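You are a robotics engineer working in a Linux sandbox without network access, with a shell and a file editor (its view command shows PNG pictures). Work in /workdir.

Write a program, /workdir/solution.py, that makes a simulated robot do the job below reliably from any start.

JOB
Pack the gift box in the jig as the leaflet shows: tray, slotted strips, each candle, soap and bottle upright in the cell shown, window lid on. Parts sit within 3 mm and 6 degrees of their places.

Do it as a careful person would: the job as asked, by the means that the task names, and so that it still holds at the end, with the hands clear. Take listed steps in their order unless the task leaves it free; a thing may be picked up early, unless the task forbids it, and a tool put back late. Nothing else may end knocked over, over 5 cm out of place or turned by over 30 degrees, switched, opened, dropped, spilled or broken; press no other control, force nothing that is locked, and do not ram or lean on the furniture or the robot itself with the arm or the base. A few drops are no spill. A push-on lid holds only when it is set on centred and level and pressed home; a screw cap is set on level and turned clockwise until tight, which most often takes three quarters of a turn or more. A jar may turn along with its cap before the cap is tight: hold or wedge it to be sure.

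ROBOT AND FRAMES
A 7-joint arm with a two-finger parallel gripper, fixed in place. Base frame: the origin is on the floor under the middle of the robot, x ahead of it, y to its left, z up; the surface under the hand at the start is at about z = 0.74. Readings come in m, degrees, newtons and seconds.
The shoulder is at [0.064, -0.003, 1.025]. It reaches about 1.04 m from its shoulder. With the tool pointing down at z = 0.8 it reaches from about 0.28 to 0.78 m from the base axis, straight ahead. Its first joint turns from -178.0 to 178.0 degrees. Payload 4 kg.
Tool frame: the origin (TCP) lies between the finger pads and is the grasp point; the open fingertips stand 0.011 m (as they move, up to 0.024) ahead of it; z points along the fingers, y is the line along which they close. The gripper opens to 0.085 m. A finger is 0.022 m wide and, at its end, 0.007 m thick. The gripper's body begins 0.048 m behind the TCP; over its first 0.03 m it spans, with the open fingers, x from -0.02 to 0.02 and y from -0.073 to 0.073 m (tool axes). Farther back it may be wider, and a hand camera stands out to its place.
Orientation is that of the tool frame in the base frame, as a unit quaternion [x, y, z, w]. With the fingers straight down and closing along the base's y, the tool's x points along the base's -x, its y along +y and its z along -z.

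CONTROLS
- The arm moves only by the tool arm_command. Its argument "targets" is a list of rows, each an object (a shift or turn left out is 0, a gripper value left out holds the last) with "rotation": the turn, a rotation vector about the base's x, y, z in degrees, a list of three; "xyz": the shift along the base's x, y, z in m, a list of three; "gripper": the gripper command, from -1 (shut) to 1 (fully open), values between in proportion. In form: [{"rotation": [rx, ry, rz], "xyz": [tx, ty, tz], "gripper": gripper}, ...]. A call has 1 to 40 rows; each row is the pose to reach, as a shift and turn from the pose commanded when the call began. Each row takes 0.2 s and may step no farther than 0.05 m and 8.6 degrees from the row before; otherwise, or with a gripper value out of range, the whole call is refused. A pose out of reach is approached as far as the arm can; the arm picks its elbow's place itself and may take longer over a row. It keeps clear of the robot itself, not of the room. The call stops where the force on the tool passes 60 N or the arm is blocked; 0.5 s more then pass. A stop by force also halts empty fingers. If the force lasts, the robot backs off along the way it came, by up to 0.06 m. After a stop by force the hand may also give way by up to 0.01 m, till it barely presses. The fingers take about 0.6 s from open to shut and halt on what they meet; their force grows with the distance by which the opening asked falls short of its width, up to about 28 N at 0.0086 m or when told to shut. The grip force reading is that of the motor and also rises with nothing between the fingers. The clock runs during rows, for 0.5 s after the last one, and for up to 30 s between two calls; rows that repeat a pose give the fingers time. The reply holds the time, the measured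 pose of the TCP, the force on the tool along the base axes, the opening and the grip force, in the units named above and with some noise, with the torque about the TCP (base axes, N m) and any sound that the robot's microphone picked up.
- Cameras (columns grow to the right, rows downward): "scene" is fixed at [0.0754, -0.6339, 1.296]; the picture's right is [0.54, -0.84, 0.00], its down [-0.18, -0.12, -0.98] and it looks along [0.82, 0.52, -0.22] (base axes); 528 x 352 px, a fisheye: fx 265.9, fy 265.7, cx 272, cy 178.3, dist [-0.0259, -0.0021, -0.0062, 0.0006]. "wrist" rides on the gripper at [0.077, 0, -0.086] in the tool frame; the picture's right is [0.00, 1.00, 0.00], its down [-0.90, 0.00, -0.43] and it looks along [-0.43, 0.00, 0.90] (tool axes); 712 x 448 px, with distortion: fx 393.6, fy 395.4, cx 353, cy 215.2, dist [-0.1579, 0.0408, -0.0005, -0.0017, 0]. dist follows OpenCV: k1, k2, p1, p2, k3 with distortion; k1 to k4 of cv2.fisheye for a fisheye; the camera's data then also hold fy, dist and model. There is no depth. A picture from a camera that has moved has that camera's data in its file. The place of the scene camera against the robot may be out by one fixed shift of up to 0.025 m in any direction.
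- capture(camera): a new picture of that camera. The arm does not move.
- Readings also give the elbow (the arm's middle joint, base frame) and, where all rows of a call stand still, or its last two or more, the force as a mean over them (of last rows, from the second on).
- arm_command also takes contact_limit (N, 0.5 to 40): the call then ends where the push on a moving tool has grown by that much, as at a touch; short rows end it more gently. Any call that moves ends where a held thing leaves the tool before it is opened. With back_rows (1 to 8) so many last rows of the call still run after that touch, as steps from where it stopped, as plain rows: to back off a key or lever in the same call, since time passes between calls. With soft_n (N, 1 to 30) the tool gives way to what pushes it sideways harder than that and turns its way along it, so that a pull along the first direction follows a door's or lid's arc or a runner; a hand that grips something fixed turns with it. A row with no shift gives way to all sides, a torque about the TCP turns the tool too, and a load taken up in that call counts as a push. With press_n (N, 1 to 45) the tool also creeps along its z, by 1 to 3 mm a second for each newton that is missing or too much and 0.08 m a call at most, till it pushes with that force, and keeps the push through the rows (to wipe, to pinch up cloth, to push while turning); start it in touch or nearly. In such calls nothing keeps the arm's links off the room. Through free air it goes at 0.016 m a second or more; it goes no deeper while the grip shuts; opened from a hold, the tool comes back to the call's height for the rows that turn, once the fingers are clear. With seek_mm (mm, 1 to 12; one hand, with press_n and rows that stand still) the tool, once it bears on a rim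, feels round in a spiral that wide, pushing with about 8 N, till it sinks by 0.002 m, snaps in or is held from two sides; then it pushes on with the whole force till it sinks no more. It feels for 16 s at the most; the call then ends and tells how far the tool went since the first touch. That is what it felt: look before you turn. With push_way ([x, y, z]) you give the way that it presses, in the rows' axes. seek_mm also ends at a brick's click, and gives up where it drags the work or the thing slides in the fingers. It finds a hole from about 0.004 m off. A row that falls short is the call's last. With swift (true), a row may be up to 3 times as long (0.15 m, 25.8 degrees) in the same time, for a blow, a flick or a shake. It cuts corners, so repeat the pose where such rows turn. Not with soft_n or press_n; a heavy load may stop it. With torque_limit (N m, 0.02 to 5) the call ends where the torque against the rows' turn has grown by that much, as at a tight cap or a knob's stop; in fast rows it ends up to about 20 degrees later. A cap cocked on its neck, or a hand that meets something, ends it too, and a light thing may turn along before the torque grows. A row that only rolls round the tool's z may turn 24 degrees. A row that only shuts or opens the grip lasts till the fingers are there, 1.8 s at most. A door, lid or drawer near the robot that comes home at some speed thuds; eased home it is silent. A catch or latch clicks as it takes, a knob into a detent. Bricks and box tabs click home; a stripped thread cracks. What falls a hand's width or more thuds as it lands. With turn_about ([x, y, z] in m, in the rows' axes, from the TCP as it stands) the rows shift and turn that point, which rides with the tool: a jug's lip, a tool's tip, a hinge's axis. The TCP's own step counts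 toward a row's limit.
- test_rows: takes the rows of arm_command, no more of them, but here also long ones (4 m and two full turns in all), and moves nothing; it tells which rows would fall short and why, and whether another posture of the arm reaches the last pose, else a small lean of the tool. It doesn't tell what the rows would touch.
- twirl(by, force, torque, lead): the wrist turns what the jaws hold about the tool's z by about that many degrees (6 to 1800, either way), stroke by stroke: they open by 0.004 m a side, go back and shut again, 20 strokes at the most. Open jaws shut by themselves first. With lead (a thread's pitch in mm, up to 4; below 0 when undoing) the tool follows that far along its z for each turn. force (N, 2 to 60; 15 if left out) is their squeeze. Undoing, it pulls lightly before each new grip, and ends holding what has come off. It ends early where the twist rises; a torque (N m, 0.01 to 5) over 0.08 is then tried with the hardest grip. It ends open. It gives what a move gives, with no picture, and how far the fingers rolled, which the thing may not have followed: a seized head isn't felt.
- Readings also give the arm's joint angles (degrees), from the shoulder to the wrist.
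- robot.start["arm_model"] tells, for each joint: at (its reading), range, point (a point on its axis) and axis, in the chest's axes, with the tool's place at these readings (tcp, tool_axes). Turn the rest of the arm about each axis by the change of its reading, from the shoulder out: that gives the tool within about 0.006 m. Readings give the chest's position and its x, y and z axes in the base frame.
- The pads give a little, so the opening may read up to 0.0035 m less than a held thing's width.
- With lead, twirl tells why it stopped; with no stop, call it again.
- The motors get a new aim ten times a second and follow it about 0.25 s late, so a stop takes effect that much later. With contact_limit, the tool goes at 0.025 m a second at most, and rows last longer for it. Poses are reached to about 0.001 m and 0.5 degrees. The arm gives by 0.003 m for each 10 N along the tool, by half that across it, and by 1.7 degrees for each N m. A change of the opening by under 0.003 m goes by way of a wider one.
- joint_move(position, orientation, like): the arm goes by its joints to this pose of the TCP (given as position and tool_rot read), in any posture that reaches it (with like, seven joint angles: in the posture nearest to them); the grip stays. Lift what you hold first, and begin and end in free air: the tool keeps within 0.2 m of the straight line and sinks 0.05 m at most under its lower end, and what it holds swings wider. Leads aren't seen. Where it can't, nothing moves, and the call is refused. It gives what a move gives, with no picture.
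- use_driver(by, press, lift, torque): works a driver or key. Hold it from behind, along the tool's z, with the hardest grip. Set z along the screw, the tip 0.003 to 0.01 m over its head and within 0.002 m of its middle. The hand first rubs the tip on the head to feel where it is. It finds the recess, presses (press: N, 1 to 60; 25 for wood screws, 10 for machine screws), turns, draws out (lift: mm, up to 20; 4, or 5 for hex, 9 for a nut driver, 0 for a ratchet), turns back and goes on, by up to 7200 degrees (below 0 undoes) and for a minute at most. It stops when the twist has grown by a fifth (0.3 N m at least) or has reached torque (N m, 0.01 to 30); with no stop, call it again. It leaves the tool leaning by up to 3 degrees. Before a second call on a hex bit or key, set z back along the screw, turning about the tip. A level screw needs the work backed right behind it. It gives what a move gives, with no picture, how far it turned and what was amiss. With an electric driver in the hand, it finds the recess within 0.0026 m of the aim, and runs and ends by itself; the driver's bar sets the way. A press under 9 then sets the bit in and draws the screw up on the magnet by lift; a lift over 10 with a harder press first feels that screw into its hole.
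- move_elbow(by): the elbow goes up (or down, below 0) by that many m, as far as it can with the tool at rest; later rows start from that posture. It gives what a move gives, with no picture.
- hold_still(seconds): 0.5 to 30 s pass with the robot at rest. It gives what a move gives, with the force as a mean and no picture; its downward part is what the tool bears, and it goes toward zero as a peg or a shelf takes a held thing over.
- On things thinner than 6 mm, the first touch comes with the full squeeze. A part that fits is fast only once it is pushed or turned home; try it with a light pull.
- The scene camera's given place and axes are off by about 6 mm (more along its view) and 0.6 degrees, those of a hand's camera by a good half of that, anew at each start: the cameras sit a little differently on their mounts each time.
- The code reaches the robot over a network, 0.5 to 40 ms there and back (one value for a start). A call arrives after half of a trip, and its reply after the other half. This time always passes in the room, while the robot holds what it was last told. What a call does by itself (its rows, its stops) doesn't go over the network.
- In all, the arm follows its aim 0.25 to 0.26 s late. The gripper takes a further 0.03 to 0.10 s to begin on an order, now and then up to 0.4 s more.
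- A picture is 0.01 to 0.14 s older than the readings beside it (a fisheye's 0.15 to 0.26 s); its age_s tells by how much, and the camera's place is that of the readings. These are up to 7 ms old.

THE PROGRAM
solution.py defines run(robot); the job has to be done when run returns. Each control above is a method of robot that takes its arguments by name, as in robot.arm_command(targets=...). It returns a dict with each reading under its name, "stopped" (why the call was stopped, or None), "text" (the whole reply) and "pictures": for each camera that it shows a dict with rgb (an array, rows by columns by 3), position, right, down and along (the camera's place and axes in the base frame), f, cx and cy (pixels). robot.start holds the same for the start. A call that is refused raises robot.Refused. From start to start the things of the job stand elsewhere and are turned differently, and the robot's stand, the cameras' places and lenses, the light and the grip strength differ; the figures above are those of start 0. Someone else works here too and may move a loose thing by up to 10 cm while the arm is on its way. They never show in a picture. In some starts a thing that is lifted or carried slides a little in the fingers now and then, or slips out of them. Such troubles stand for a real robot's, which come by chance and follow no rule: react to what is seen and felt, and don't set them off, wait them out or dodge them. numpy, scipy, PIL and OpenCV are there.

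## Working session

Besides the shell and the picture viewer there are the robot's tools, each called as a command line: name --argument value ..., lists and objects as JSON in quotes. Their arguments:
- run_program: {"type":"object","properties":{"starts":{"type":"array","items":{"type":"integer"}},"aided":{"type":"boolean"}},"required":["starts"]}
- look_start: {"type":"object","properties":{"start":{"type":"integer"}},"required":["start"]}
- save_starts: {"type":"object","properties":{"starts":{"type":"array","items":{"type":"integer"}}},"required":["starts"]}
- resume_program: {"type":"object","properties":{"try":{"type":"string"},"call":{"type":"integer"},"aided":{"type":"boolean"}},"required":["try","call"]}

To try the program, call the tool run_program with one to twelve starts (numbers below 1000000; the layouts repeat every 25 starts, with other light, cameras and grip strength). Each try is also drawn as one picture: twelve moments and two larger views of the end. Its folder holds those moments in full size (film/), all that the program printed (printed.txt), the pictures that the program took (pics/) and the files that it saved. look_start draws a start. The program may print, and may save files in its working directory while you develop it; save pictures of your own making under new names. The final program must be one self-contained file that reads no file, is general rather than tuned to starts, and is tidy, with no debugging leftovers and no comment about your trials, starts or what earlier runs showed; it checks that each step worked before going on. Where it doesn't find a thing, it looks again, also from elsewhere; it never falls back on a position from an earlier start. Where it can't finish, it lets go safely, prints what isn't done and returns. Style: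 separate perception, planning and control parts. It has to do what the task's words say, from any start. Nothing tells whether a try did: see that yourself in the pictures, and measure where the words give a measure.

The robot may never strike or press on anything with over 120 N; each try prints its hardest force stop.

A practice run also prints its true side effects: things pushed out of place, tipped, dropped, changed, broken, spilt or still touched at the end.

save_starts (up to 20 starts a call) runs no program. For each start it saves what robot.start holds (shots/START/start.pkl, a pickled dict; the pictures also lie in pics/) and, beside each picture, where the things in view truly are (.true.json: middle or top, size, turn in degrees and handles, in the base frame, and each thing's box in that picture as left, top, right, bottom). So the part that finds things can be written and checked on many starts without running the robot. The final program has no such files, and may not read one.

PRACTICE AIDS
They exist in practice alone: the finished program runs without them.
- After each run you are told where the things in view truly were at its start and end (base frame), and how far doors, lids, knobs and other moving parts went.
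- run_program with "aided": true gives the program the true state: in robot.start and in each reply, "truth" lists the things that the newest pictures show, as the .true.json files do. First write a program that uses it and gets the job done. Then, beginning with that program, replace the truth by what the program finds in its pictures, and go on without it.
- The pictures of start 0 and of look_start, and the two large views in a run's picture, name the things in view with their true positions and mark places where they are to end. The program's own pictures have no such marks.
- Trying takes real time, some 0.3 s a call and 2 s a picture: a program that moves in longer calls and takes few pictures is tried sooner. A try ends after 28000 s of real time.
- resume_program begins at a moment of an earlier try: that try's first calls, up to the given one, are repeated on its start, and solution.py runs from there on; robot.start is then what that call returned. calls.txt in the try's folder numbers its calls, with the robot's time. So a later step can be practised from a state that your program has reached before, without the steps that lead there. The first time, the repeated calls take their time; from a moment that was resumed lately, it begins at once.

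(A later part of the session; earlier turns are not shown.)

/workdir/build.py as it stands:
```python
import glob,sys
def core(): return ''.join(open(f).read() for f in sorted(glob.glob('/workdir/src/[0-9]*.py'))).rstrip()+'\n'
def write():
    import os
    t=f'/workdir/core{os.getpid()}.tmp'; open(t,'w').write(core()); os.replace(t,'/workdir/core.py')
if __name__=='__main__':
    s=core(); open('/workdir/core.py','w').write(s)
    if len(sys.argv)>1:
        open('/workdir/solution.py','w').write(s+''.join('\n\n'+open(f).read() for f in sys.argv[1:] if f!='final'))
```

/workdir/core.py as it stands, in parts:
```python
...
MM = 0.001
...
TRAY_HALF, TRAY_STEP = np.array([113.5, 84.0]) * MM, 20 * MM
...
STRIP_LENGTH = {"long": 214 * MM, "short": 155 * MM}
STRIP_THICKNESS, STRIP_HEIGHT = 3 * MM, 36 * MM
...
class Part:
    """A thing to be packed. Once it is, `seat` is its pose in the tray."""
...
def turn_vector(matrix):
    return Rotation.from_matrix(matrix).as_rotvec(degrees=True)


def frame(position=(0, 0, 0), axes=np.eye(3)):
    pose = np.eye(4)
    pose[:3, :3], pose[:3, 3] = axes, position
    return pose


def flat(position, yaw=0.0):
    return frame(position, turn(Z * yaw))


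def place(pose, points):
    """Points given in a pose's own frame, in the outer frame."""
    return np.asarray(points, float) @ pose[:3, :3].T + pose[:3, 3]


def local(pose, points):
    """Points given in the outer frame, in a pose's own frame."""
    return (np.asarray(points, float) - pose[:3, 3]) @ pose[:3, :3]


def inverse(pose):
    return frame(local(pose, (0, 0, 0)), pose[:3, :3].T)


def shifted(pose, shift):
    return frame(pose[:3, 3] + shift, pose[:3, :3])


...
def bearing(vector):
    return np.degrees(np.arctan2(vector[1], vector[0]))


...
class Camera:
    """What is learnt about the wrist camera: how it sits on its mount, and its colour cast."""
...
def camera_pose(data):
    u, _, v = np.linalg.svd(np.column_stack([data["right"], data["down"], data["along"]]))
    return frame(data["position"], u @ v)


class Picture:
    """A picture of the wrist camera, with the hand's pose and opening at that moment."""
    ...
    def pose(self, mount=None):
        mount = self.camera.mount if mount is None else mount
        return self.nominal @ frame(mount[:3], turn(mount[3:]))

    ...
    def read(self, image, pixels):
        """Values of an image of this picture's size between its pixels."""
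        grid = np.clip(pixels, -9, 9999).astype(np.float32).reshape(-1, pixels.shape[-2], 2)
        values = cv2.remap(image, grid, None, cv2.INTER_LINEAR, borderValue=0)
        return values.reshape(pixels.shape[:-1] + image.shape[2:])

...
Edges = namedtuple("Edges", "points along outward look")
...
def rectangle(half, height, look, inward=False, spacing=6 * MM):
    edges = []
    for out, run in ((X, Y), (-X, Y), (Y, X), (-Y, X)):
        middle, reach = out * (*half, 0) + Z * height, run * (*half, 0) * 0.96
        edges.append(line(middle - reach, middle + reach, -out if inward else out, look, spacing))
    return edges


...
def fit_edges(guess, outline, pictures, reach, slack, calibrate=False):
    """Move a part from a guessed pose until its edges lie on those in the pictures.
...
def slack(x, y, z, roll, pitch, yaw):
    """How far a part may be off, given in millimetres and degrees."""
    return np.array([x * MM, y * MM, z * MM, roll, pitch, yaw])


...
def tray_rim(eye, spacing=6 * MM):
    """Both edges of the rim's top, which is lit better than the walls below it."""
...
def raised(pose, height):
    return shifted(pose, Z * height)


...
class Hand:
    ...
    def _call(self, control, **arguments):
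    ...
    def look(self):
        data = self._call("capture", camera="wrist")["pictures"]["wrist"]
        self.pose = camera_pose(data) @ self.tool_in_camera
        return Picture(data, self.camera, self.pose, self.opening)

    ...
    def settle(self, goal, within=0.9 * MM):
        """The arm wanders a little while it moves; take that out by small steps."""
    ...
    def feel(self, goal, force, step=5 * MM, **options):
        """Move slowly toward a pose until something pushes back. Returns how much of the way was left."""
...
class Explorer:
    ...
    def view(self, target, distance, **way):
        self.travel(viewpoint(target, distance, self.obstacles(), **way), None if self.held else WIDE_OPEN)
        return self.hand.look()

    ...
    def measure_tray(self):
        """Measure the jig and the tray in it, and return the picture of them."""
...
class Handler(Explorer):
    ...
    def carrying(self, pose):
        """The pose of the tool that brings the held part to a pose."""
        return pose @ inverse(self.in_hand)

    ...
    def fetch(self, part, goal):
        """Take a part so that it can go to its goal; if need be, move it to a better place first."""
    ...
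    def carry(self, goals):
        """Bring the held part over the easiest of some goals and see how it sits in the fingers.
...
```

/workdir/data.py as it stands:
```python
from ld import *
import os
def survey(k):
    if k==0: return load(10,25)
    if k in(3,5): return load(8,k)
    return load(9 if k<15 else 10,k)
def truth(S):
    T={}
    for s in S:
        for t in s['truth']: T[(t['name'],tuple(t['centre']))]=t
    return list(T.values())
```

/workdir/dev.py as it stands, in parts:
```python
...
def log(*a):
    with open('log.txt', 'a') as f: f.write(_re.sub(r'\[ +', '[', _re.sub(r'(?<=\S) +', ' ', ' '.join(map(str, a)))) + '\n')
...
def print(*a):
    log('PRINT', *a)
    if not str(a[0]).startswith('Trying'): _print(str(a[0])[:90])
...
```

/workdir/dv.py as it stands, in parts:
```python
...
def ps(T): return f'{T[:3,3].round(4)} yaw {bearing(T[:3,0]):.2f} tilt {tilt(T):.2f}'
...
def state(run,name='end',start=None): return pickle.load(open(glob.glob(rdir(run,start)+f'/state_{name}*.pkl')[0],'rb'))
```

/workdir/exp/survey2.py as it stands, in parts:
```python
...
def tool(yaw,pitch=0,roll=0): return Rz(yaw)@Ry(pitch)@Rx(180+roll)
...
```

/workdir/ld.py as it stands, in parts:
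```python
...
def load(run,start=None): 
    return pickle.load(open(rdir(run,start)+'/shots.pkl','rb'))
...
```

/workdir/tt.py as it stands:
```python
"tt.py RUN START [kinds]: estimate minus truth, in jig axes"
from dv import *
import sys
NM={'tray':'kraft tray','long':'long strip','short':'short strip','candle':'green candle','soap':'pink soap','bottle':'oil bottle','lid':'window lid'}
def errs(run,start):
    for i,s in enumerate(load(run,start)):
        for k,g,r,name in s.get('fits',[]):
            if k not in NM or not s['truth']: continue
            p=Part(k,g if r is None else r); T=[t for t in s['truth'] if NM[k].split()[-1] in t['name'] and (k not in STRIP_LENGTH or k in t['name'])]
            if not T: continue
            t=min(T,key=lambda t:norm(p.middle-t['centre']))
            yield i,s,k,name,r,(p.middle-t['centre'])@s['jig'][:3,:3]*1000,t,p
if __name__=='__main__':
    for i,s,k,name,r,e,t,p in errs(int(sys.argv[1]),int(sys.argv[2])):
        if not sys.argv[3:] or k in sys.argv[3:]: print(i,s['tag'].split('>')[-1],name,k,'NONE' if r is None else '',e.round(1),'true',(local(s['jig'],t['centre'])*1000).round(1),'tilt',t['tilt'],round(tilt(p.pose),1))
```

```bash
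cd /workdir && python3 tt.py 26 2 tray | cut -c1-110 | awk 'NR<22 || NR>42'; grep -h 'refit_jig' runs/026_start2/log.txt; python3 - <<'E'
from dv import *
for st in (1,2,3,4):
    S=load(26,st)
    for i,s in list(enumerate(S)):
        for t in s['truth']:
            if t['name']=='packing jig' and s['jig'] is not None: last=(i,(local(s['jig'],t['centre'])*1000).round(1))
    print(st,last)
E
```

```text
13 spot refit tray  [ 0.4 -0.5 -0.7] true [324.8  89.9  11.9] tilt 0 0.3
14 carry refit_held tray  [ 0.4 -1.3 -1.4] true [-1.4  1.3 96. ] tilt 0 0.2
15 measure_jig refit tray  [ 1.  -0.1  0.9] true [-0.4 -0.7 20. ] tilt 0 0.2
17 carry refit_rim tray  [-0.1  0.1  0.9] true [-0.5 -1.  20. ] tilt 0 0.2
19 carry refit_rim tray  [-1.7 -0.6  0.8] true [ 0.5 -1.  20. ] tilt 0 0.2
21 carry refit_rim tray  [ 0.5 -1.3  0.7] true [ 0.5 -1.  20. ] tilt 0 0.3
23 carry refit_rim tray  [1.7 0.8 0.7] true [ 0.5 -2.  20. ] tilt 0 0.2
25 carry refit_rim tray  [ 1.9 -0.1  0.6] true [ 0.5  1.  20. ] tilt 0 0.1
26 measure_jig refit tray  [ 0.9 -0.6 -0.2] true [ 0.5  1.  20. ] tilt 0 0.2
28 carry refit_rim tray  [ 1.2  0.3 -0.2] true [-0.   1.2 20. ] tilt 0 0.1
29 pack_good refit_rim tray  [ 1.1 -0.1 -0.2] true [-0.   1.2 20. ] tilt 0 0.0
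30 pack_good refit_rim tray  [ 1.2  0.4 -0.2] true [-0.   1.2 20. ] tilt 0 0.1
32 carry refit_rim tray  [ 2.1  0.4 -0.3] true [-0.   1.2 20. ] tilt 0 0.2
33 pack_good refit_rim tray  [ 2.  -0.  -0.3] true [-0.   1.2 20. ] tilt 0 0.2
34 pack_good refit_rim tray  [ 1.7  0.  -0.2] true [-0.   1.2 20. ] tilt 0 0.3
36 carry refit_rim tray  [ 2.3 -0.  -0.1] true [-0.   1.2 20. ] tilt 0 0.3
37 pack_good refit_rim tray  [ 2.1  0.1 -0.1] true [-0.   1.2 20. ] tilt 0 0.3
47 carry refit_rim tray  [ 1.4  0.2 -0. ] true [-0.   1.2 20. ] tilt 0 0.3
48 pack_good refit_rim tray  [1.7 0.2 0.1] true [-0.   1.2 20. ] tilt 0 0.3
49 pack_good refit_rim tray  [1.2 0.  0.1] true [-0.   1.2 20. ] tilt 0 0.3
51 carry refit_rim tray  [1.9 0.2 0.1] true [-0.   1.2 20. ] tilt 0 0.3
81 measure_jig refit tray  [ 1.  -0.4 -0.1] true [-0.   1.2 20. ] tilt 0 0.1
82 pack_good refit_rim tray  [ 1.5  0.5 -0.1] true [-0.   1.4 20. ] tilt 0 0.1
83 pack_good refit_rim tray  [ 1.8 -0.9 -0.1] true [-0.   1.4 20. ] tilt 0 0.1
84 pack_good refit_rim tray  [ 1.7 -1.4 -0.1] true [-0.   1.4 20. ] tilt 0 0.1
    refit_jig jig [0.1 0.3 0. ] yaw 0.18 lean [-0.01 0.01] moved [0.1 0.3 0. ] [-0. 0. 0.2] 0.86/81
    refit_jig jig [0.6 -0.1 -0. ] yaw -0.15 lean [-0. -0.] moved [0.6 -0.1 -0. ] [-0. -0. -0.2] 1.00/98
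    refit_jig jig [-0. -0.2 -0. ] yaw -0.03 lean [0. 0.] moved [-0. -0.2 -0. ] [0. 0. -0.] 1.00/117Traceback (most recent call last):
  File "<stdin>", line 7, in <module>
NameError: name 'last' is not defined. Did you mean: 'list'?
```

```bash
cd /workdir && cat t3.py | head -30; cat > t8.py <<'E'
from dv import *
import sys
run,st=int(sys.argv[1]),int(sys.argv[2])
S=load(run,st); state=pickle.load(open(f'runs/{run:03d}_start{st}/state_end.pkl','rb'))
cam=Camera(); cam.mount=state['mount'].copy(); cam.cast=state['cast']; print('mount',cam.mount)
strips=[Part(*p) for p in state['strips']]
sel=[(i,s) for i,s in enumerate(S) if any(f[3]=='refit_rim' and f[2] is not None for f in s.get('fits',[])) and 'good' in s['tag']]
P=[Picture(s,cam,frame(s['tp'],s['tR']),s['w']) for i,s in sel]
T0=[f[2] for f in sel[0][1]['fits'] if f[3]=='refit_rim'][0]
jig=state['jig']
tops=[]
for strip in strips:
    for edge in rectangle((STRIP_LENGTH[strip.kind] / 2, STRIP_THICKNESS / 2), STRIP_HEIGHT, "bright", spacing=12 * MM)[2:]:
        tops.append(Edges(place(strip.seat, edge.points), *(way @ strip.seat[:3, :3].T for way in edge[1:3]), edge.look))
ol=lambda eye: tray_rim(eye)+tops
def report(T):
    E=[]
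    for (i,s),p in zip(sel,P):
        f=fit_edges(T,ol,[p],2*MM,slack(4,4,.1,.1,.1,1)); t=[t for t in s['truth'] if t['name']=='kraft tray'][0]
        e=(place(f.pose,Z*.02)-t['centre'])@jig[:3,:3]*1000; E.append([*e,bearing(p.tool[:3,0]@jig[:3,:3]),bearing(f.pose[:3,0]@jig[:3,:3])])
    E=np.array(E); print('mean',E.mean(0).round(2),'std',E.std(0).round(2)); return E
E0=report(T0)
n=len(P)*2//3
f=fit_edges(T0,ol,P[:n:2],2.5*MM,slack(4,4,.5,.2,.2,1),calibrate=True); print('mount',cam.mount,f.support,ps(f.pose))
E1=report(f.pose)
if len(sys.argv)>3: print(np.c_[E0[:,[3,0,1]],E1[:,[0,1,4]]].round(1))
E
python3 t8.py 26 2 v; python3 t8.py 26 1
```

```text
"replay refit_held on past runs"
from tt import *
import glob,re
def pic(s,cast):
    cam=Camera(); cam.mount=s['mount']; cam.cast=cast; return Picture(s,cam,frame(s['tp'],s['tR']),s['w'])
def runs(a=16):
    for d in sorted(glob.glob('runs/*_start*')):
        r,st=map(int,re.findall(r'\d+',d)[:2])
        if r>=a and os.path.exists(d+'/state_end.pkl') and os.path.exists(d+'/shots.pkl'): yield r,st
def near(s,p):
    T=[t for t in s['truth'] or [] if NM[p.kind].split()[-1] in t['name'] and (p.kind not in STRIP_LENGTH or p.kind in t['name'])]
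    t=min(T,key=lambda t:norm(p.middle-t['centre']),default=None)
    return t if t and norm(p.middle-t['centre'])<.015 else None
if __name__=='__main__':
    E={}
    for r,st in runs():
        cast=state(r,'end',st)['cast']
        for i,s in enumerate(load(r,st)):
            for k,g,res,*n in s.get('fits',[])[:1]:
                if s['tag'].endswith('carry') and k in sys.argv[1:] and (not n or n[0]=='refit_held') and s['w']<.007+.04*(k in GOOD_HEIGHT or k=='lid'):
                    p=Part(k,refit_held(Part(k,g),pic(s,cast))); t=near(s,p)
                    if t:
                        e=(p.middle-t['centre'])@p.pose[:3,:3]*1000; e0=(Part(k,g).middle-t['centre'])@p.pose[:3,:3]*1000; E.setdefault(k,[]).append([*e,*e0])
                        if k=='tray' or norm(e)>2.5: print(r,st,i,k,e.round(1),'guess',e0.round(1),t['tilt'],round(tilt(p.pose),1),round(polar(pic(s,cast).tool)[4]))
    for k,v in E.items(): v=np.array(v); print(k,len(v),np.median(v,0).round(2),v.std(0).round(2))
mount [-0.0009 -0.0017  0.0048 -0.054  -0.0545  0.1112]
mean [  1.38  -0.06  -0.14 117.83   0.06] std [ 0.54  0.36  0.06 67.42  0.05]
mount [-0.0014 -0.0017  0.0045 -0.1327  0.0706  0.151 ] 0.7212374000695169 [0.679  0.1856 0.7544] yaw -89.89 tilt 0.06
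mean [  1.5   -0.13   0.46 117.83   0.04] std [ 0.52  0.37  0.05 67.42  0.05]
[[  90.     1.1    0.3    1.     0.     0. ]
 [  90.5    1.1   -0.1    1.    -0.3    0. ]
 [  90.4    1.2    0.4    1.1    0.2   -0. ]
 [  29.6    2.1    0.4    1.8    0.4    0.1]
 [  30.2    2.1   -0.     1.9   -0.1   -0. ]
 [  30.1    1.4    0.1    1.3    0.    -0. ]
 [  29.8    2.4    0.     2.3    0.     0. ]
 [  29.8    2.2    0.1    2.     0.1    0. ]
 [ 150.1    1.3    0.1    1.6    0.1    0.1]
 [ 150.1    1.4    0.1    1.8    0.1   -0. ]
 [ 149.9    1.    -0.1    1.3   -0.    -0. ]
 [ 149.9    2.     0.1    2.     0.2    0. ]
 [ 150.2    2.1   -0.     2.2    0.1   -0. ]
 [ 149.9    1.6   -0.1    1.9    0.2    0.1]
 [ 164.9    0.9    0.1    1.     0.     0.1]
 [ 165.2    0.6   -0.2    0.7   -0.3    0.1]
 [ 134.8    0.5    0.1    0.5   -0.     0. ]
 [ 135.3    0.7   -0.2    0.7   -0.3    0. ]
 [ 135.2    0.8    0.1    0.9   -0.     0. ]
 [ 135.     1.3    0.1    1.3    0.1    0.1]
 [ 134.9    0.9    0.1    1.    -0.     0.1]
 [ 179.9    1.8   -0.3    1.8   -0.3   -0. ]
 [ 179.8    1.9    0.2    2.     0.1    0. ]
 [ 164.9    1.6   -0.3    1.7   -0.3   -0. ]
 [ 164.8    1.7   -0.2    1.7   -0.2    0.1]
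 [ 179.8    0.5   -0.1    0.5   -0.1    0.1]
 [-179.9    0.5   -0.4    0.6   -0.5    0.1]
 [ 164.8    2.3    0.4    2.3    0.4    0. ]
 [ 164.8    1.3   -0.4    1.3   -0.4    0.1]
 [ 134.9    1.7    0.1    2.1   -0.1    0.1]
 [ 134.8    1.     0.     1.4   -0.2    0. ]
 [ 135.2    1.1   -0.4    1.7   -0.4    0.1]
 [ 135.1    0.6   -0.5    1.9   -0.5   -0. ]
 [ 111.6    1.5    0.5    1.5    0.2    0.1]
 [ 110.7    1.7   -0.9    1.9   -1.2    0.1]
 [ 135.     1.9   -1.4    1.9   -1.5   -0. ]]
mount [-0.0027  0.0001  0.0024  0.2104 -0.013  -0.0864]
mean [ -0.88  -0.68  -0.09 109.79   0.02] std [ 0.24  0.18  0.04 44.17  0.07]
mount [-0.0023  0.0001  0.0024  0.2321 -0.1345  0.0183] 0.8189349112426035 [0.5795 0.1909 0.7539] yaw -89.92 tilt 0.24
mean [ -0.93  -0.58  -0.06 109.79  -0.13] std [ 0.18  0.15  0.04 44.17  0.07]
```

```bash
cd /workdir && cat > t9.py <<'E'
from dv import *
import re,sys
for st in (1,2):
    S=load(26,st); L=open(f'runs/026_start{st}/log.txt').read().split('\n'); P={}
    for l in L:
        m=re.match(r'#(\d+) t.* p\[(.*?)\]',l)
        if m: P[int(m[1])]=np.array(m[2].split(),float)
    D=[]
    for s in S[20:]:
        if s['call']-1 in P: D.append([*(local(s['jig'],s['tp'])*1000-P[s['call']-1]),s['age_s']])
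    D=np.array(D); print(D.std(0),D.mean(0),np.abs(D).max(0))
print([k for k in S[0]])
E
python3 t9.py; sed -n '/CHECKPOINT s13/,/CHECKPOINT s15/p' runs/026_start2/log.txt | cut -c1-165 | sed 's/pack_good>//'
```

```text
[0.3984 0.2725 0.2175 0.0095] [-0.4551 -0.7676 -0.1875  0.039 ] [1.1557 1.2847 0.8978 0.056 ]
[0.3356 0.4001 0.2081 0.0103] [ 0.9435 -0.4611 -0.3003  0.1002] [1.4627 1.2577 0.745  0.117 ]
['position', 'right', 'down', 'along', 'f', 'cx', 'cy', 'fy', 'dist', 'model', 'age_s', 'rgb', 'tag', 'tp', 'tR', 'w', 'truth', 'call', 'mount', 'jig']
CHECKPOINT s13 189 real 393
#190 t259 fetch>travel n15 e[-2.1 0.6 1.4] 0.1 p[512.2 -70.2 129.8] F[-0.3 -0.2 -1. ] M[-0.02 -0.03 -0.01] w40.9 
#191 PIC 35 fetch>spot
    refit bottle [514.9 -71.4 -13. ] yaw -15.11 lean [-0.01 0.01] moved [-0.1 -0.9 -0. ] [0.1 0.7 0. ] 0.66/93 0.64/90
#192 t260 fetch>take n3 e[-2.2 0.7 1.2] 0.3 p[512.6 -71.4 83. ] F[-0.3 -0. -0.5] M[-0.01 0.02 0.01] w40.9 
#193 t262 fetch>take>feel n6 e[-0.7 1.3 -0.6] 0.3 p[513.9 -72.4 56.8] F[0.1 0.7 -0.2] M[0.01 -0.01 -0.02] w40.6 
#194 t262 fetch>take>grip n1 e[-0.1 0. -0.1] 0.0 p[513.8 -72.4 56.9] F[0.3 -0.5 -0.2] M[0.02 0.03 0. ] w22.6 
#195 t267 carry>travel n18 e[1.3 -1.2 1.5] 0.2 p[28.5 55.5 147. ] F[0.7 -0.5 0.5] M[0.02 0. 0.02] w22.6 
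#196 PIC 36 carry
    refit_held bottle [28.8 54.8 76.6] yaw 29.76 lean [-0.2 0.52] moved [-0. 0.3 -0.1] [0. 0.1 -0. ] 0.72/74 0.72/74 0.69/71 0.75/77 0.64/67
    refit_rim tray [2.2 1.1 -0.1] yaw -0.11 lean [-0.08 0.26] moved [0.6 -0. 0.1] [-0. 0. 0.] 0.90/157 0.90/157
#197 t269 feel n3 e[1.6 -0.1 -0.2] 0.3 p[30. 54.4 119.8] F[0.1 -0.2 0.5] M[-0.01 -0.02 -0.01] w22.6 
#198 t271 set_down>feel n5 e[-0.1 -0.9 -1.4] 0.5 p[28.1 54.3 79. ] F[-0.8 0.7 0.2] M[-0. 0.02 0.03] w22.6 
#199 t272 set_down>settle n1 e[-0.3 0.5 0.5] 0.5 p[28.6 53.1 77. ] F[-0.5 0.1 0.4] M[0.03 0.01 0.03] w22.6 
#200 t273 set_down>feel n2 e[-0.4 -0.7 -7.3] 0.4 p[28. 54. 74.9] F[0.5 0.6 -1.4] M[-0.01 0.02 -0.01] w22.6 STOP row 2: touch 
#201 t274 release>grip n1 e[0. 0. 0.] 0.4 p[28. 54. 74.9] F[-0.7 0.6 0.1] M[-0.03 -0.01 0.02] w29.6 
#202 t275 release n4 e[0.9 -0.1 -0.3] 0.4 p[28.7 54.5 150.2] F[-0.7 1.8 -0.6] M[0.02 0.01 -0. ] w29.6 
#203 PIC 37 pack_good
    refit_rim tray [2. 1.2 -0.1] yaw -0.05 lean [-0.09 0.25] moved [-0.2 0.1 0.1] [-0. -0. 0.1] 0.92/197 0.92/197
    refit_in_cell bottle None 0.31/11
TROUBLE the bottle does not stand in its cell | measure_good
PRINT Trying again: the bottle does not stand in its cell.
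#204 t277 fetch>seek>travel n7 e[-0.4 -0.8 1.4] 0.4 p[-13.8 -12.8 249.5] F[0. -1.3 0. ] M[0.03 0. 0.01] w85.3 
#205 PIC 38 fetch>seek
#206 t280 fetch>seek>travel n14 e[0. 0.1 0.4] 0.4 p[96.2 12.5 250.6] F[-0.6 -0.2 -1.3] M[-0.04 0.02 -0.03] w85.3 
#207 PIC 39 fetch>seek
    find_part bottle [27.8 52.3 -1.1] yaw 89.84 lean [-0.21 0.33] moved [-0.8 -1.8 -4.8] [-0. 0.2 89.9] 0.40/97 0.42/102 0.58/119 0.38/84 0.69/132 0.70/133
#208 t290 fetch>travel n5 e[-0. 0.4 0.1] 0.5 p[28.4 52.9 143.1] F[0.1 0.2 -0. ] M[0.05 0.01 0.01] w40.5 
#209 PIC 40 fetch>spot
    refit bottle None 0.58/83 0.51/73
#210 t293 fetch>seek>travel n14 e[-0.9 -0.2 1.5] 0.4 p[-14.3 -15.3 249.3] F[-1.1 -0.2 -0.6] M[-0.04 -0.05 0.02] w85.1 
#211 PIC 41 fetch>seek
#212 t296 fetch>seek>travel n14 e[0.1 -0.2 1.3] 0.5 p[95. 10.8 249.8] F[-0.8 0.1 0.1] M[0.04 0.02 0. ] w85.1 
#213 PIC 42 fetch>seek
    find_part bottle [28. 53.8 -5. ] yaw 89.87 lean [0.01 0.21] moved [0.5 -1.4 -3.9] [-0.2 -0.1 -60. ] 0.37/89 0.33/73 0.36/80 0.35/77 0.86/164 0.62/141
#214 t308 fetch>travel n5 e[2. -0.9 1.2] 0.4 p[26.1 54. 138.1] F[0. 0.1 -0.6] M[0.02 -0.02 -0.01] w39.4 
#215 PIC 43 fetch>spot
    refit bottle None 0.52/74 0.34/48
#216 t312 fetch>seek>travel n14 e[-1.6 -2. 2.1] 0.5 p[-15.8 -13.4 248.5] F[-0.6 0.3 -0.5] M[-0.01 -0. -0.01] w84.7 
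#217 PIC 44 fetch>seek
#218 t315 fetch>seek>travel n14 e[-0.1 -0.4 1. ] 0.4 p[95.2 11.7 250. ] F[0.1 0. -0.4] M[0. 0.01 0.01] w84.7 
#219 PIC 45 fetch>seek
    find_part bottle [27.2 50.3 -3.5] yaw 89.85 lean [-3.53 0.64] moved [-1.1 3.4 1.5] [2.2 3. -60. ] 0.38/90 0.41/92 0.43/88 0.31/68 0.64/148 0.69/160
#220 t325 fetch>travel n5 e[1.2 -0.4 -1.7] 0.4 p[28.7 53.9 144.1] F[-0.5 0.3 0.5] M[-0.02 0.03 0.06] w39.8 
#221 PIC 46 fetch>spot
    refit bottle [29. 50.8 -3.2] yaw 149.80 lean [-0.85 1.04] moved [-1.3 -1.4 0.4] [-2.1 -1.7 -0. ] 0.65/90 0.54/74
#222 t326 fetch>take n3 e[-1.1 -1.2 0.1] 0.5 p[32.3 49.4 95.3] F[0. 0.1 0. ] M[-0. 0.01 -0. ] w39.8 
#223 t328 fetch>take>feel n6 e[-0.2 0.4 1.6] 0.6 p[32.1 51.3 65.9] F[0.1 -0.5 0.2] M[-0.02 0.02 0.05] w39.8 
#224 t328 fetch>take>settle n1 e[0.3 -0.7 -0.1] 0.5 p[31.4 50.6 67.4] F[-1. 1.5 0.7] M[0.01 0.02 0. ] w39.8 
#225 t329 fetch>take>grip n1 e[-0.1 0.4 -0.8] 0.1 p[31.8 50.8 68.2] F[0.3 -0. -1.4] M[-0.07 -0.01 0.03] w23.1 
#226 t331 carry>travel n5 e[0. 0.1 0.1] 0.3 p[30.3 53.6 149.3] F[-0.9 0.5 -0.2] M[-0.01 0.01 0.01] w23.1 
#227 PIC 47 carry
    refit_held bottle [26.9 55.5 88.8] yaw 150.11 lean [-1.57 -2.23] moved [3.5 0.3 10.4] [-0.1 2.6 0. ] 0.36/33 0.36/33 0.78/70 0.60/55 0.78/70
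    refit_rim tray [1.3 1.3 0. ] yaw 0.04 lean [-0.11 0.26] moved [-0.7 0.1 0.1] [-0. 0. 0.1] 0.94/200 0.94/200
#228 t333 feel n5 e[0.6 -0.3 -0.4] 0.5 p[34.5 50.9 110.2] F[-0.6 0.2 1.4] M[-0. -0.04 0.06] w23.1 
#229 t335 set_down>feel n5 e[-1.3 1. -0.6] 0.5 p[36.8 51. 68. ] F[-0.4 0.2 -0.6] M[-0.06 -0.07 -0.02] w23.1 
#230 t336 set_down>settle n1 e[0.4 0.3 -0.7] 0.2 p[35.4 51.3 68.1] F[-0.7 0.1 -2.5] M[-0.04 -0.08 0.02] w23.1 
#231 t337 set_down>feel n3 e[2.3 -0.1 -10.1] 0.2 p[35. 50.8 68. ] F[0.1 0.2 0.5] M[-0.01 -0.02 0.01] w23.1 STOP row 2: touch 
#232 t338 release>grip n1 e[-0.1 0.2 0.1] 0.0 p[35.2 50.9 67.9] F[-0.3 0. 0.2] M[-0.01 0.02 0.01] w29.6 
#233 t339 release n4 e[1.2 -0.9 0.9] 0.1 p[33.4 50.7 142.4] F[0. -0. 0.2] M[-0. -0.03 -0.01] w29.6 
#234 PIC 48 pack_good
    refit_rim tray [1.5 1.3 0.1] yaw -0.09 lean [-0.1 0.3] moved [0.2 -0.1 0.1] [0. 0. -0.1] 0.93/211 0.93/211
    refit_in_cell bottle [30.3 53.6 3.8] yaw -0.09 lean [-0.1 0.3] moved [2.2 -0.6 -0. ] [-0. -0. -0.] 1.00/36
#235 t341 nudge>travel n4 e[1.7 0.7 -1. ] 0.3 p[29.5 55.2 149.1] F[1. 0.7 -0.4] M[0.05 -0.11 0.03] w39.3 
#236 t342 nudge>take n3 e[0.9 -0.7 1.5] 0.1 p[29.5 53.6 99.6] F[0.2 0.3 -0.6] M[-0. -0.04 -0.02] w39.3 
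#237 t344 nudge>take>feel n6 e[1.5 1.2 -0.3] 0.1 p[30. 55.5 73.4] F[0.3 0.7 0.1] M[0.01 0.04 0.01] w39.3 
#238 t344 nudge>take>grip n1 e[0.1 -0. 0.2] 0.0 p[29.9 55.5 73.2] F[0.4 -0.7 -0.6] M[0.03 -0.02 0. ] w22.8 
#239 t345 nudge>set_down>feel n1 e[0.3 -0.5 0. ] 0.1 p[26.7 54.8 77.4] F[-0. 0.1 0.4] M[-0.01 -0.02 -0.01] w22.8 
#240 t346 nudge>set_down>feel n2 e[-0.2 -0.5 -5.7] 0.2 p[27.2 54.6 73.1] F[0.2 0.6 0.4] M[-0.01 0.02 -0.01] w22.8 STOP row 2: touch 
#241 t347 nudge>release>grip n1 e[-0.1 0.1 -0. ] 0.0 p[27.3 54.6 73.1] F[0.2 0.1 0.3] M[0.03 0.01 -0.01] w29.7 
#242 t348 nudge>release n4 e[-0.6 0.5 -1.2] 0.1 p[28. 54.7 149.3] F[0.2 0.2 -0.2] M[0. 0. 0.] w29.7 
#243 PIC 49 pack_good
    refit_rim tray [1. 1.2 0.1] yaw -0.13 lean [-0.07 0.3 ] moved [-0.5 -0.1 0. ] [0. -0. -0.] 0.89/217 0.89/217
    refit_in_cell bottle [27.6 54. 3.9] yaw -0.13 lean [-0.07 0.3 ] moved [-0.1 -0.1 -0. ] [-0. 0. -0.] 1.00/36
CHECKPOINT s14 243 real 521
#244 t351 fetch>travel n8 e[-2.2 -1.1 -3.7] 0.2 p[115.3 -187.6 124.6] F[0.2 0.3 -0.1] M[-0.02 -0.02 0. ] w56.0 
#245 PIC 50 fetch>spot
    refit soap [113.6 -185.4 -16. ] yaw 149.89 lean [-0.01 -0. ] moved [0.7 -0.3 0.1] [-0.3 -0.2 0. ] 0.69/76 0.65/71
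#246 t352 fetch>take n3 e[-0.6 -2.2 -1. ] 0.5 p[112.9 -187.6 74.9] F[-0. -0.4 0.2] M[-0.05 0.03 -0.01] w56.0 
#247 t354 fetch>take>feel n6 e[-0.2 -1.3 0.8] 0.5 p[113.1 -186.6 45.1] F[-0.5 -0.1 0.3] M[0.01 -0.01 -0. ] w56.0 
#248 t355 fetch>take>grip n1 e[-0. -0. -0.3] 0.2 p[113.1 -186.6 45.4] F[-0.6 0.4 0.2] M[0.02 0.01 -0. ] w37.4 
#249 t358 carry>travel n11 e[-1.3 1.5 -0.4] 0.2 p[83.1 54.6 140.1] F[-0.2 0. 0.7] M[-0.01 -0.02 0.04] w37.4 
#250 PIC 51 carry
    refit_held soap [81.4 56. 82.1] yaw 149.83 lean [0.16 -0.07] moved [2.8 0.2 3.1] [-0.1 0.2 0. ] 0.40/34 0.41/35 0.81/67 0.95/78 0.39/36
    refit_rim tray [1.7 1.3 0.2] yaw -0.06 lean [-0.13 0.26] moved [0.7 0.2 0.1] [-0.1 -0. 0.1] 0.89/156 0.89/157
#251 t360 feel n4 e[-0.2 0.4 -0.4] 0.3 p[84.9 53.3 108. ] F[0.3 -0.1 0.3] M[0.06 -0.04 0.02] w37.4 
#252 t362 set_down>feel n5 e[-1.7 1.9 0.1] 0.3 p[87. 53.8 65.5] F[0. -0.1 0.7] M[0.02 0.01 -0.03] w37.4 
#253 t363 set_down>settle n1 e[1.7 -0.6 -0.2] 0.2 p[83.3 53.5 65.4] F[-0.2 -0.6 1. ] M[-0.03 -0.01 0.02] w37.4 
#254 t364 set_down>settle n1 e[-0.5 -0.6 -1.4] 0.4 p[84.4 52.3 66.6] F[-0.5 -0.9 -0. ] M[0.01 0.01 0. ] w37.4 
#255 t364 set_down>settle n1 e[-0.8 0.4 1.6] 0.4 p[85.4 52.8 63.8] F[0.9 0.2 1.2] M[-0.01 -0.03 -0.02] w37.4 
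#256 t365 set_down>settle n1 e[0.2 -0.7 -0.8] 0.4 p[84.2 52.5 65.7] F[0. -0.6 -0.2] M[-0. 0.01 0.03] w37.4 
#257 t366 set_down>feel n3 e[0. -0.4 -8.1] 0.4 p[84.4 52.7 63.7] F[0. -0.6 -0.2] M[-0. -0.04 -0.03] w37.4 STOP row 3: touch 
#258 t368 release>grip n1 e[-0.6 0.1 0.3] 0.8 p[85. 52.5 63.4] F[-0.1 -1. -0.5] M[0.02 -0. -0.02] w46.6 
#259 t369 release n4 e[-0.7 -0.3 -0.1] 0.6 p[84.9 52.1 138.8] F[-0.3 0.3 1.1] M[-0.04 0.01 -0. ] w46.6 
#260 PIC 52 pack_good
    refit_rim tray [1.9 1.2 0.1] yaw -0.08 lean [-0.08 0.25] moved [0.2 -0.1 -0.1] [0. -0. -0.] 0.84/160 0.84/160
    refit_in_cell soap [83.1 52.9 3.7] yaw -0.08 lean [-0.08 0.24] moved [1.6 -1.2 0. ] [0. -0. 0.] 1.00/26
#261 t370 nudge>travel n1 e[-0.1 0.2 -0.2] 0.4 p[83.6 53.1 140.9] F[-0.9 -0.2 -0.1] M[0.01 0. -0.01] w56.5 
#262 t372 nudge>take n3 e[1.1 -0.5 0.7] 0.4 p[82.2 53.1 93. ] F[-0.4 -0.3 -0.6] M[0.04 0. 0.02] w56.5 
#263 t373 nudge>take>feel n6 e[1.3 -1.1 0.8] 0.4 p[81.7 52.7 64.9] F[0.6 -0.1 0. ] M[0.01 -0.02 -0.01] w56.5 
#264 t375 nudge>take>grip n1 e[0.7 0. -0.9] 0.0 p[81.1 53.1 65.8] F[-0.6 -0.5 -0.1] M[-0.02 -0.01 0.04] w37.3 
#265 t375 nudge>set_down>feel n1 e[0.8 0.5 -0.2] 0.4 p[80.2 55.7 69.1] F[0.1 0.6 0.6] M[0. 0.01 -0.01] w37.3 
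#266 t376 nudge>set_down>settle n1 e[-0.7 -0.1 -1.2] 0.5 p[81.1 54.6 69.7] F[-0.6 0.4 0.5] M[-0. 0.01 0. ] w37.3 
#267 t377 nudge>set_down>settle n1 e[0.3 -0.2 1. ] 0.4 p[80.4 54.8 67.6] F[0.5 1.2 0.3] M[0. -0.01 0. ] w37.3 
#268 t378 nudge>set_down>feel n2 e[-0. 0.4 -6.7] 0.2 p[80.9 55.2 65.6] F[0. 0.8 0.1] M[0.07 0. 0.02] w37.3 STOP row 2: touch 
#269 t379 nudge>release>grip n1 e[-0.1 -0. 0.1] 0.2 p[81. 55.1 65.5] F[-0.2 0.6 -0.6] M[-0.01 0.05 0.01] w46.6 
#270 t380 nudge>release n4 e[-1.8 -1.4 -0.3] 0.2 p[81.8 53.1 140.9] F[0.2 0.1 -0.4] M[-0. 0. 0.02] w46.6 
#271 PIC 53 pack_good
    refit_rim tray [1.6 1.3 0.1] yaw -0.03 lean [-0.02 0.21] moved [-0.4 0. -0. ] [0.1 -0. 0.1] 0.82/161 0.82/162
    refit_in_cell soap [81.7 53.7 3.8] yaw -0.03 lean [-0.02 0.21] moved [0.6 -0.5 0. ] [-0. 0. 0.] 1.00/26
CHECKPOINT s15 271 real 556
```

```bash
cd /workdir && cat > t9.py <<'E'
from dv import *
import re,sys
for st in (1,2,3,4):
    S=load(26,st); L=open(f'runs/026_start{st}/log.txt').read().split('\n'); P={}
    for l in L:
        m=re.match(r'#(\d+) t.* p\[(.*?)\]',l)
        if m: P[int(m[1])]=np.array(m[2].split(),float)
    D=[]
    for s in S[8:]:
        if s['call']-1 in P: D.append([*((s['tp']-place(s['jig'],P[s['call']-1]/1000))@s['tR']*1000),s['age_s']])
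    D=np.array(D); print(D.std(0),D.mean(0),np.abs(D).max(0), local(frame(s['tp'],s['tR']),s['position'])*1000)
for k in range(6):
    s=pickle.load(open(f'shots/{k}/start.pkl','rb')); T=frame(s['position'],Rotation.from_quat(s['tool_rot']).as_matrix()); C=inverse(T)@camera_pose(s['pictures']['wrist']); print(C[:3,3]*1000,turn_vector(C[:3,:3]), s['position'],s['tool_rot'],s['pictures']['wrist']['position'])
E
python3 t9.py; cat start0/pics/000_wrist.json
```

```text
[0.3674 0.3013 0.2148 0.0095] [-0.5734 -0.6804  0.1029  0.0392] [1.286  1.2195 0.5638 0.056 ] [ 77.1006   0.3176 -85.8994]
[0.4456 0.3931 0.2169 0.0103] [-0.8875  0.5184  0.1772  0.1006] [1.5073 1.2407 0.6686 0.117 ] [ 77.3  -0.4 -85.7]
[0.3098 0.6153 0.1669 0.0095] [ 0.3543 -0.4168  0.1752  0.031 ] [0.9563 1.5685 0.4859 0.045 ] [ 76.7   0.7 -85.4]
[0.2787 0.2162 0.1476 0.0092] [-0.5537  0.1871 -0.1604  0.031 ] [1.0212 0.6969 0.4384 0.048 ] [ 77.1  -0.4 -85.5]
[ 77.     -0.429 -85.501] [-20.0513 -20.116   88.4147] [0.3495, 0.3505, 1.0657] [0.0, 1.0, 0.001, 0.0] [0.2725 0.3499 1.1512]
[ 77.1006   0.3176 -85.8994] [-19.9313 -19.9188  88.3516] [0.3569, 0.2896, 1.0751] [0.001, 1.0, 0.001, 0.0] [0.2798 0.2899 1.161 ]
[ 77.3  -0.4 -85.7] [-19.973  -20.0226  88.3089] [0.3224, 0.3188, 1.0359] [0.0, 1.0, 0.0, 0.0] [0.2451 0.3184 1.1216]
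[ 76.7   0.7 -85.4] [-20.0633 -20.0161  88.4265] [0.4242, 0.1772, 1.0159] [0.0, 1.0, 0.0, 0.0] [0.3475 0.1779 1.1013]
[ 77.1  -0.4 -85.5] [-20.0521 -20.0246  88.3142] [0.4399, 0.3191, 1.0535] [0.0, 1.0, 0.0, 0.0] [0.3628 0.3187 1.139 ]
[ 76.0288  -0.4    -85.6522] [-20.0007 -20.0238  88.3895] [0.4982, -0.0461, 1.0022] [0.0, 1.0, 0.0, 0.001] [ 0.422  -0.0465  1.0877]
{"position": [0.2725, 0.3499, 1.1512], "right": [0.001, 1.0, 0.0015], "down": [0.9018, -0.0016, 0.4322], "along": [0.4322, 0.0009, -0.9018], "f": 393.6, "cx": 353.0, "cy": 215.2, "fy": 395.4, "dist": [-0.1579, 0.0408, -0.0005, -0.0017, 0], "model": "radial", "age_s": 0.041}
```

```bash
cd /workdir; cat res.py; ls exp; cat exp/drops.py; grep -h 'CHECKPOINT s2[45]' runs/026_start[12]/log.txt
```

```text
"res.py RUN START CHECKPOINTNAME body.py : body defines go(job)"
import sys,glob,pickle,numpy as np,build
run,start,name,body=sys.argv[1:5]
f=sorted(glob.glob(f'runs/{int(run):03d}_start{start}/state_{name}*.pkl'))[0]; s=pickle.load(open(f,'rb'))
def L(x):
    if isinstance(x,np.ndarray): return x.tolist()
    if isinstance(x,dict): return {k:L(v) for k,v in x.items()}
    if isinstance(x,(list,tuple)): return [L(v) for v in x]
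    return x
src=build.core()+'\n\n'+open('dev.py').read()+'\n'+open(body).read()+f'''
_STATE={L(s)!r}
class _R:
    def __init__(s,r):
        s._r=r; s.start=dict(r.arm_command(targets=[{{}}])); s.start['pictures']=r.capture(camera='wrist')['pictures']
    def __getattr__(s,n): return getattr(s._r,n)
def _main(robot):
    job=Packer(_R(robot)); restore(job,_STATE); _N[0]=_STATE['call']+2; go(job)
'''
open('solution.py','w').write(src); compile(src,'s','exec'); print('try',f.split('/')[1],'call',s['call'])
arm.py
base1.py
bow.py
drops.py
m.py
slot.py
survey2.py
STEREO=((80,12),(0,-35),(-80,12))
def shots(job,part,tag):
    mid=(part.middle+job.origin[:3,3])/2; mid[2]=0.76
    if norm(part.middle-mid)>.15: mid=part.middle+unit(mid-part.middle)*.15; mid[2]=0.76
    for spin,pitch in STEREO: job.view(mid,0.38,spin=spin,pitch=pitch); _SHOTS[-1].update(tag=tag,kind=part.kind,state=_pk.loads(_pk.dumps(_state())),mid=mid)
def attempt(job,step,rate):
    _RATE.clear(); _RATE.update(rate); lost=[p for p in job.parts() if p.lost]
    for _ in range(3):
        try: return step()
        except Trouble:
            part=job.held; job.back_off()
            if part and part.lost:
                shots(job,part,'drop'); part.seat=frame(Z*-1); return
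def _main(robot):
    job=Packer(robot); steps=[s for _,s in job.steps()]
    for s in steps[:4]: job.persist(s)
    mode=MODE
    if mode=='tray': return attempt(job,steps[4],{'tray':1})
    job.persist(steps[4])
    n=_rnd.choice((0,2)) if mode=='strip' else 5
    for i in range(5): attempt(job,steps[5+i],{'strip':i>=n})
    if mode=='good':
        for s in steps[11:23]: attempt(job,s,{'good':.7})
CHECKPOINT s24 435 real 810
CHECKPOINT s25 478 real 873
CHECKPOINT s24 444 real 807
CHECKPOINT s25 562 real 934
```

```bash
cd /workdir && cat > exp/lid.py <<'E'
def go(job):
    hand=job.hand; job.view(job.jig[:3,3],.2)
    for d in (.06,-.06,.003,-.003):
        hand.go(shifted(hand.aim,job.jig[:3,0]*d)); out=[local(job.jig,hand.pose[:3,3])*1000]
        for _ in range(3): hand.look(); out.append(local(job.jig,hand.pose[:3,3])*1000)
        for _ in range(2): hand._call('hold_still',seconds=.5); out.append(local(job.jig,hand.pose[:3,3])*1000)
        hand.look(); out.append(local(job.jig,hand.pose[:3,3])*1000)
        log('SETTLE',(np.array(out)-out[-1]).round(1).tolist())
    seat=frame(Z*TRAY_STEP); job.measure_tray()
    job.fetch(job.lid,job.tray.pose@seat); goal=job.carry([job.tray.pose@seat])[0]; entry=.02
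    for off in [(0,0,0),(2,0,0),(0,2,0),(-2,-2,0),(2,-2,0),(-3,1,0),(0,0,.7),(1,1,-.7)]:
        tool=job.carrying(goal@flat((off[0]*MM,off[1]*MM,0),off[2])); log('OFF',off)
        hand.go(raised(tool,entry+5*MM)); hand.settle(raised(tool,entry+5*MM))
        if hand.feel(raised(tool,entry-7*MM),2.0,step=6*MM)>4*MM:
            r=hand._call('arm_command',targets=[{'xyz':[0,0,0]}]*2,press_n=8,seek_mm=5,push_way=[0,0,-1]); hand.aim=hand.pose
            log('SEEK',[l for l in r['text'].split('\n') if 'seek' in l or 'touch' in l or 'sank' in l or 'felt' in l], r['stopped'])
        log('DOWN',((hand.pose[2,3]-tool[2,3])*1000).round(1))
        hand.feel(raised(hand.aim,tool[2,3]+entry+8*MM-hand.aim[2,3]),10,soft_n=1.); hand.aim=hand.pose
E
python3 res.py 26 2 s24 exp/lid.py
```

```text
try 026_start2 call 444
```

resume_program --try "026_start2" --call 444 --aided true

```text
start 2: the program ran to its end; ended at 666 s after 63 calls; force stops 0; side effects: gift lid is still touched; picture: runs/027_start2/film.png
truly, at the start (base frame, m): kraft tray middle [0.768, -0.137, 0.766], turned -90.0 degrees; long strip middle [0.602, 0.525, 0.762], turned -93.0 degrees; long strip middle [0.635, 0.523, 0.762], turned -93.0 degrees; short strip middle [0.503, 0.529, 0.762], turned -93.0 degrees; short strip middle [0.536, 0.528, 0.762], turned -93.0 degrees; short strip middle [0.569, 0.526, 0.762], turned -93.0 degrees; green candle middle [0.566, -0.154, 0.772], turned 89.0 degrees; oil bottle middle [0.57, -0.102, 0.776], turned -90.0 degrees; pink soap middle [0.493, 0.074, 0.767], turned 123.0 degrees; green candle middle [0.488, -0.273, 0.772], turned -90.0 degrees; oil bottle middle [0.513, 0.168, 0.77], turned -19.0 degrees; pink soap middle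 [0.749, -0.324, 0.767], turned 64.0 degrees; green candle middle [0.533, -0.334, 0.766], turned 85.0 degrees; oil bottle middle [0.608, -0.327, 0.77], turned -155.0 degrees; pink soap middle [0.504, 0.013, 0.771], turned -56.0 degrees; green candle middle [0.502, -0.166, 0.772], turned -117.0 degrees
truly, at the end (base frame, m): kraft tray middle [0.677, 0.187, 0.774], turned -90.0 degrees; long strip middle [0.651, 0.186, 0.776], turned -90.0 degrees; long strip middle [0.704, 0.186, 0.776], turned -90.0 degrees; short strip middle [0.678, 0.133, 0.776], turned -180.0 degrees; short strip middle [0.678, 0.186, 0.776], turned -180.0 degrees; short strip middle [0.677, 0.24, 0.776], turned -180.0 degrees; green candle middle [0.626, 0.105, 0.784], turned 120.0 degrees; oil bottle middle [0.678, 0.106, 0.788], turned -75.0 degrees; green candle middle [0.677, 0.159, 0.784], turned 0.0 degrees; oil bottle middle [0.677, 0.265, 0.788], turned -18.0 degrees; pink soap middle [0.624, 0.158, 0.785], turned 93.0 degrees; green candle middle [0.624, 0.267, 0.784], turned 146.0 degrees; oil bottle middle [0.73, 0.16, 0.788], turned -109.0 degrees; pink soap middle [0.677, 0.213, 0.785], turned -41.0 degrees; green candle middle [0.729, 0.213, 0.784], turned -131.0 degrees; oil bottle middle [0.624, 0.211, 0.788], turned -115.0 degrees
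 self.aim[:3,:3])
                                                                           ~~~^^^^^^^^^^^^
KeyError: 'rotation'
```

```bash
cd /workdir && grep -h 'SETTLE' runs/027_start2/log.txt; tail -22 runs/027_start2/log.txt | cut -c1-160; sed -i "s/\[{'xyz':\[0,0,0\]}\]/[{'xyz':[0,0,0],'rotation':[0,0,0]}]/" exp/lid.py; sed -i 's/for d in (.06,-.06,.003,-.003)/for d in ()/' exp/lid.py; python3 res.py 26 2 s24 exp/lid.py
```

```text
SETTLE [[-0.7, -0.3, -0.5], [-0.0, -0.1, -0.2], [0.2, -0.1, -0.3], [0.3, -0.1, -0.3], [-0.6, -0.1, -0.2], [-0.6, -0.1, -0.3], [0.0, 0.0, 0.0]]
SETTLE [[-0.7, -0.3, -0.1], [-0.5, 0.1, -0.3], [-0.4, 0.2, -0.3], [-0.3, 0.2, -0.3], [-0.2, -0.2, -0.0], [-0.0, -0.0, -0.5], [0.0, 0.0, 0.0]]
SETTLE [[-0.7, -0.1, -0.3], [0.0, 0.1, -0.0], [0.1, 0.0, -0.0], [0.1, 0.0, -0.0], [-0.8, -0.1, -0.3], [-0.8, -0.1, -0.3], [0.0, 0.0, 0.0]]
SETTLE [[-0.4, -0.3, -0.3], [-0.1, -0.1, -0.1], [-0.1, -0.1, -0.1], [-0.1, -0.1, 0.0], [-0.4, -0.2, -0.2], [-0.4, -0.2, -0.2], [0.0, 0.0, 0.0]]
    refit_held lid [1. -0.1 94.2] yaw -180.00 lean [-0.09 -0.38] moved [0.1 -0.1 -0.8] [0.1 0.2 -0.2] 0.45/45 0.60/61 0.55/55 0.37/38 0.40/38
OFF (0, 0, 0)
#502 t644 n3 e[-2.4 -0.9 -1.6] 0.3 p[5. -0.7 126.2] F[-0.7 -0.3 0.4] M[-0.03 0.03 0. ] w17.9 
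#503 t645 settle n1 e[0.9 1.2 0.5] 0.2 p[1.9 1.3 124.9] F[-0.1 -0.5 0.3] M[-0.01 0.02 -0.02] w17.9 
#504 t646 settle n1 e[0.1 0.7 0.2] 0.5 p[2.1 1.2 124.8] F[-0.5 -0.1 -0.2] M[0.03 -0.01 0.01] w17.9 
#505 t646 settle n1 e[0.5 -0.5 0.1] 0.3 p[1.8 -0. 125. ] F[0.5 0. 0.4] M[0. 0. -0.01] w17.9 
#506 t647 feel n2 e[2.1 -0.2 -7. ] 0.3 p[1.5 0.1 120.3] F[0.5 -0.1 -0. ] M[-0.04 0.02 0.02] w17.9 STOP row 2: touch 
Traceback (most recent call last):
  File "solution.py", line 2009, in run
    try: _main(robot)
         ~~~~~^^^^^^^
  File "solution.py", line 2040, in _main
    job=Packer(_R(robot)); restore(job,_STATE); _N[0]=_STATE['call']+2; go(job)
                                                                        ~~^^^^^
  File "solution.py", line 2029, in go
    r=hand._call('arm_command',targets=[{'xyz':[0,0,0]}]*2,press_n=8,seek_mm=5,push_way=[0,0,-1]); hand.aim=hand.pose
  File "solution.py", line 1954, in _call
    row = k['targets'][-1]; want = frame(self.aim[:3,3] + row['xyz'], turn(row['rotation']) @ self.aim[:3,:3])
                                                                           ~~~^^^^^^^^^^^^
KeyError: 'rotation'

CHECKPOINT end 507 real 810
try 026_start2 call 444
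```

resume_program --try "026_start2" --call 444

```text
start 2: the program ran to its end; ended at 710 s after 70 calls; force stops 0; side effects: gift lid is still touched; picture: runs/028_start2/film.png
truly, at the start (base frame, m): kraft tray middle [0.768, -0.137, 0.766], turned -90.0 degrees; long strip middle [0.602, 0.525, 0.762], turned -93.0 degrees; long strip middle [0.635, 0.523, 0.762], turned -93.0 degrees; short strip middle [0.503, 0.529, 0.762], turned -93.0 degrees; short strip middle [0.536, 0.528, 0.762], turned -93.0 degrees; short strip middle [0.569, 0.526, 0.762], turned -93.0 degrees; green candle middle [0.566, -0.154, 0.772], turned 89.0 degrees; oil bottle middle [0.57, -0.102, 0.776], turned -90.0 degrees; pink soap middle [0.493, 0.074, 0.767], turned 123.0 degrees; green candle middle [0.488, -0.273, 0.772], turned -90.0 degrees; oil bottle middle [0.513, 0.168, 0.77], turned -19.0 degrees; pink soap middle [0.749, -0.324, 0.767], turned 64.0 degrees; green candle middle [0.533, -0.334, 0.766], turned 85.0 degrees; oil bottle middle [0.608, -0.327, 0.77], turned -155.0 degrees; pink soap middle [0.504, 0.013, 0.771], turned -56.0 degrees; green candle middle [0.502, -0.166, 0.772], turned -117.0 degrees
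truly, at the end (base frame, m): kraft tray middle [0.677, 0.189, 0.774], turned -90.0 degrees; long strip middle [0.65, 0.189, 0.776], turned -90.0 degrees; long strip middle [0.704, 0.189, 0.776], turned -90.0 degrees; short strip middle [0.677, 0.136, 0.776], turned -179.0 degrees; short strip middle [0.677, 0.189, 0.776], turned -180.0 degrees; short strip middle [0.677, 0.242, 0.776], turned -180.0 degrees; green candle middle [0.625, 0.115, 0.784], turned 118.0 degrees; oil bottle middle [0.677, 0.113, 0.788], turned -77.0 degrees; pink soap middle [0.731, 0.117, 0.785], turned 123.0 degrees; green candle middle [0.677, 0.161, 0.784], turned -1.0 degrees; oil bottle middle [0.677, 0.267, 0.788], turned -19.0 degrees; pink soap middle [0.624, 0.16, 0.785], turned 93.0 degrees; green candle middle [0.625, 0.268, 0.784], turned 145.0 degrees; oil bottle middle [0.73, 0.161, 0.788], turned -109.0 degrees; pink soap middle [0.677, 0.214, 0.785], turned -42.0 degrees; green candle middle [0.73, 0.214, 0.784], turned -131.0 degrees
```

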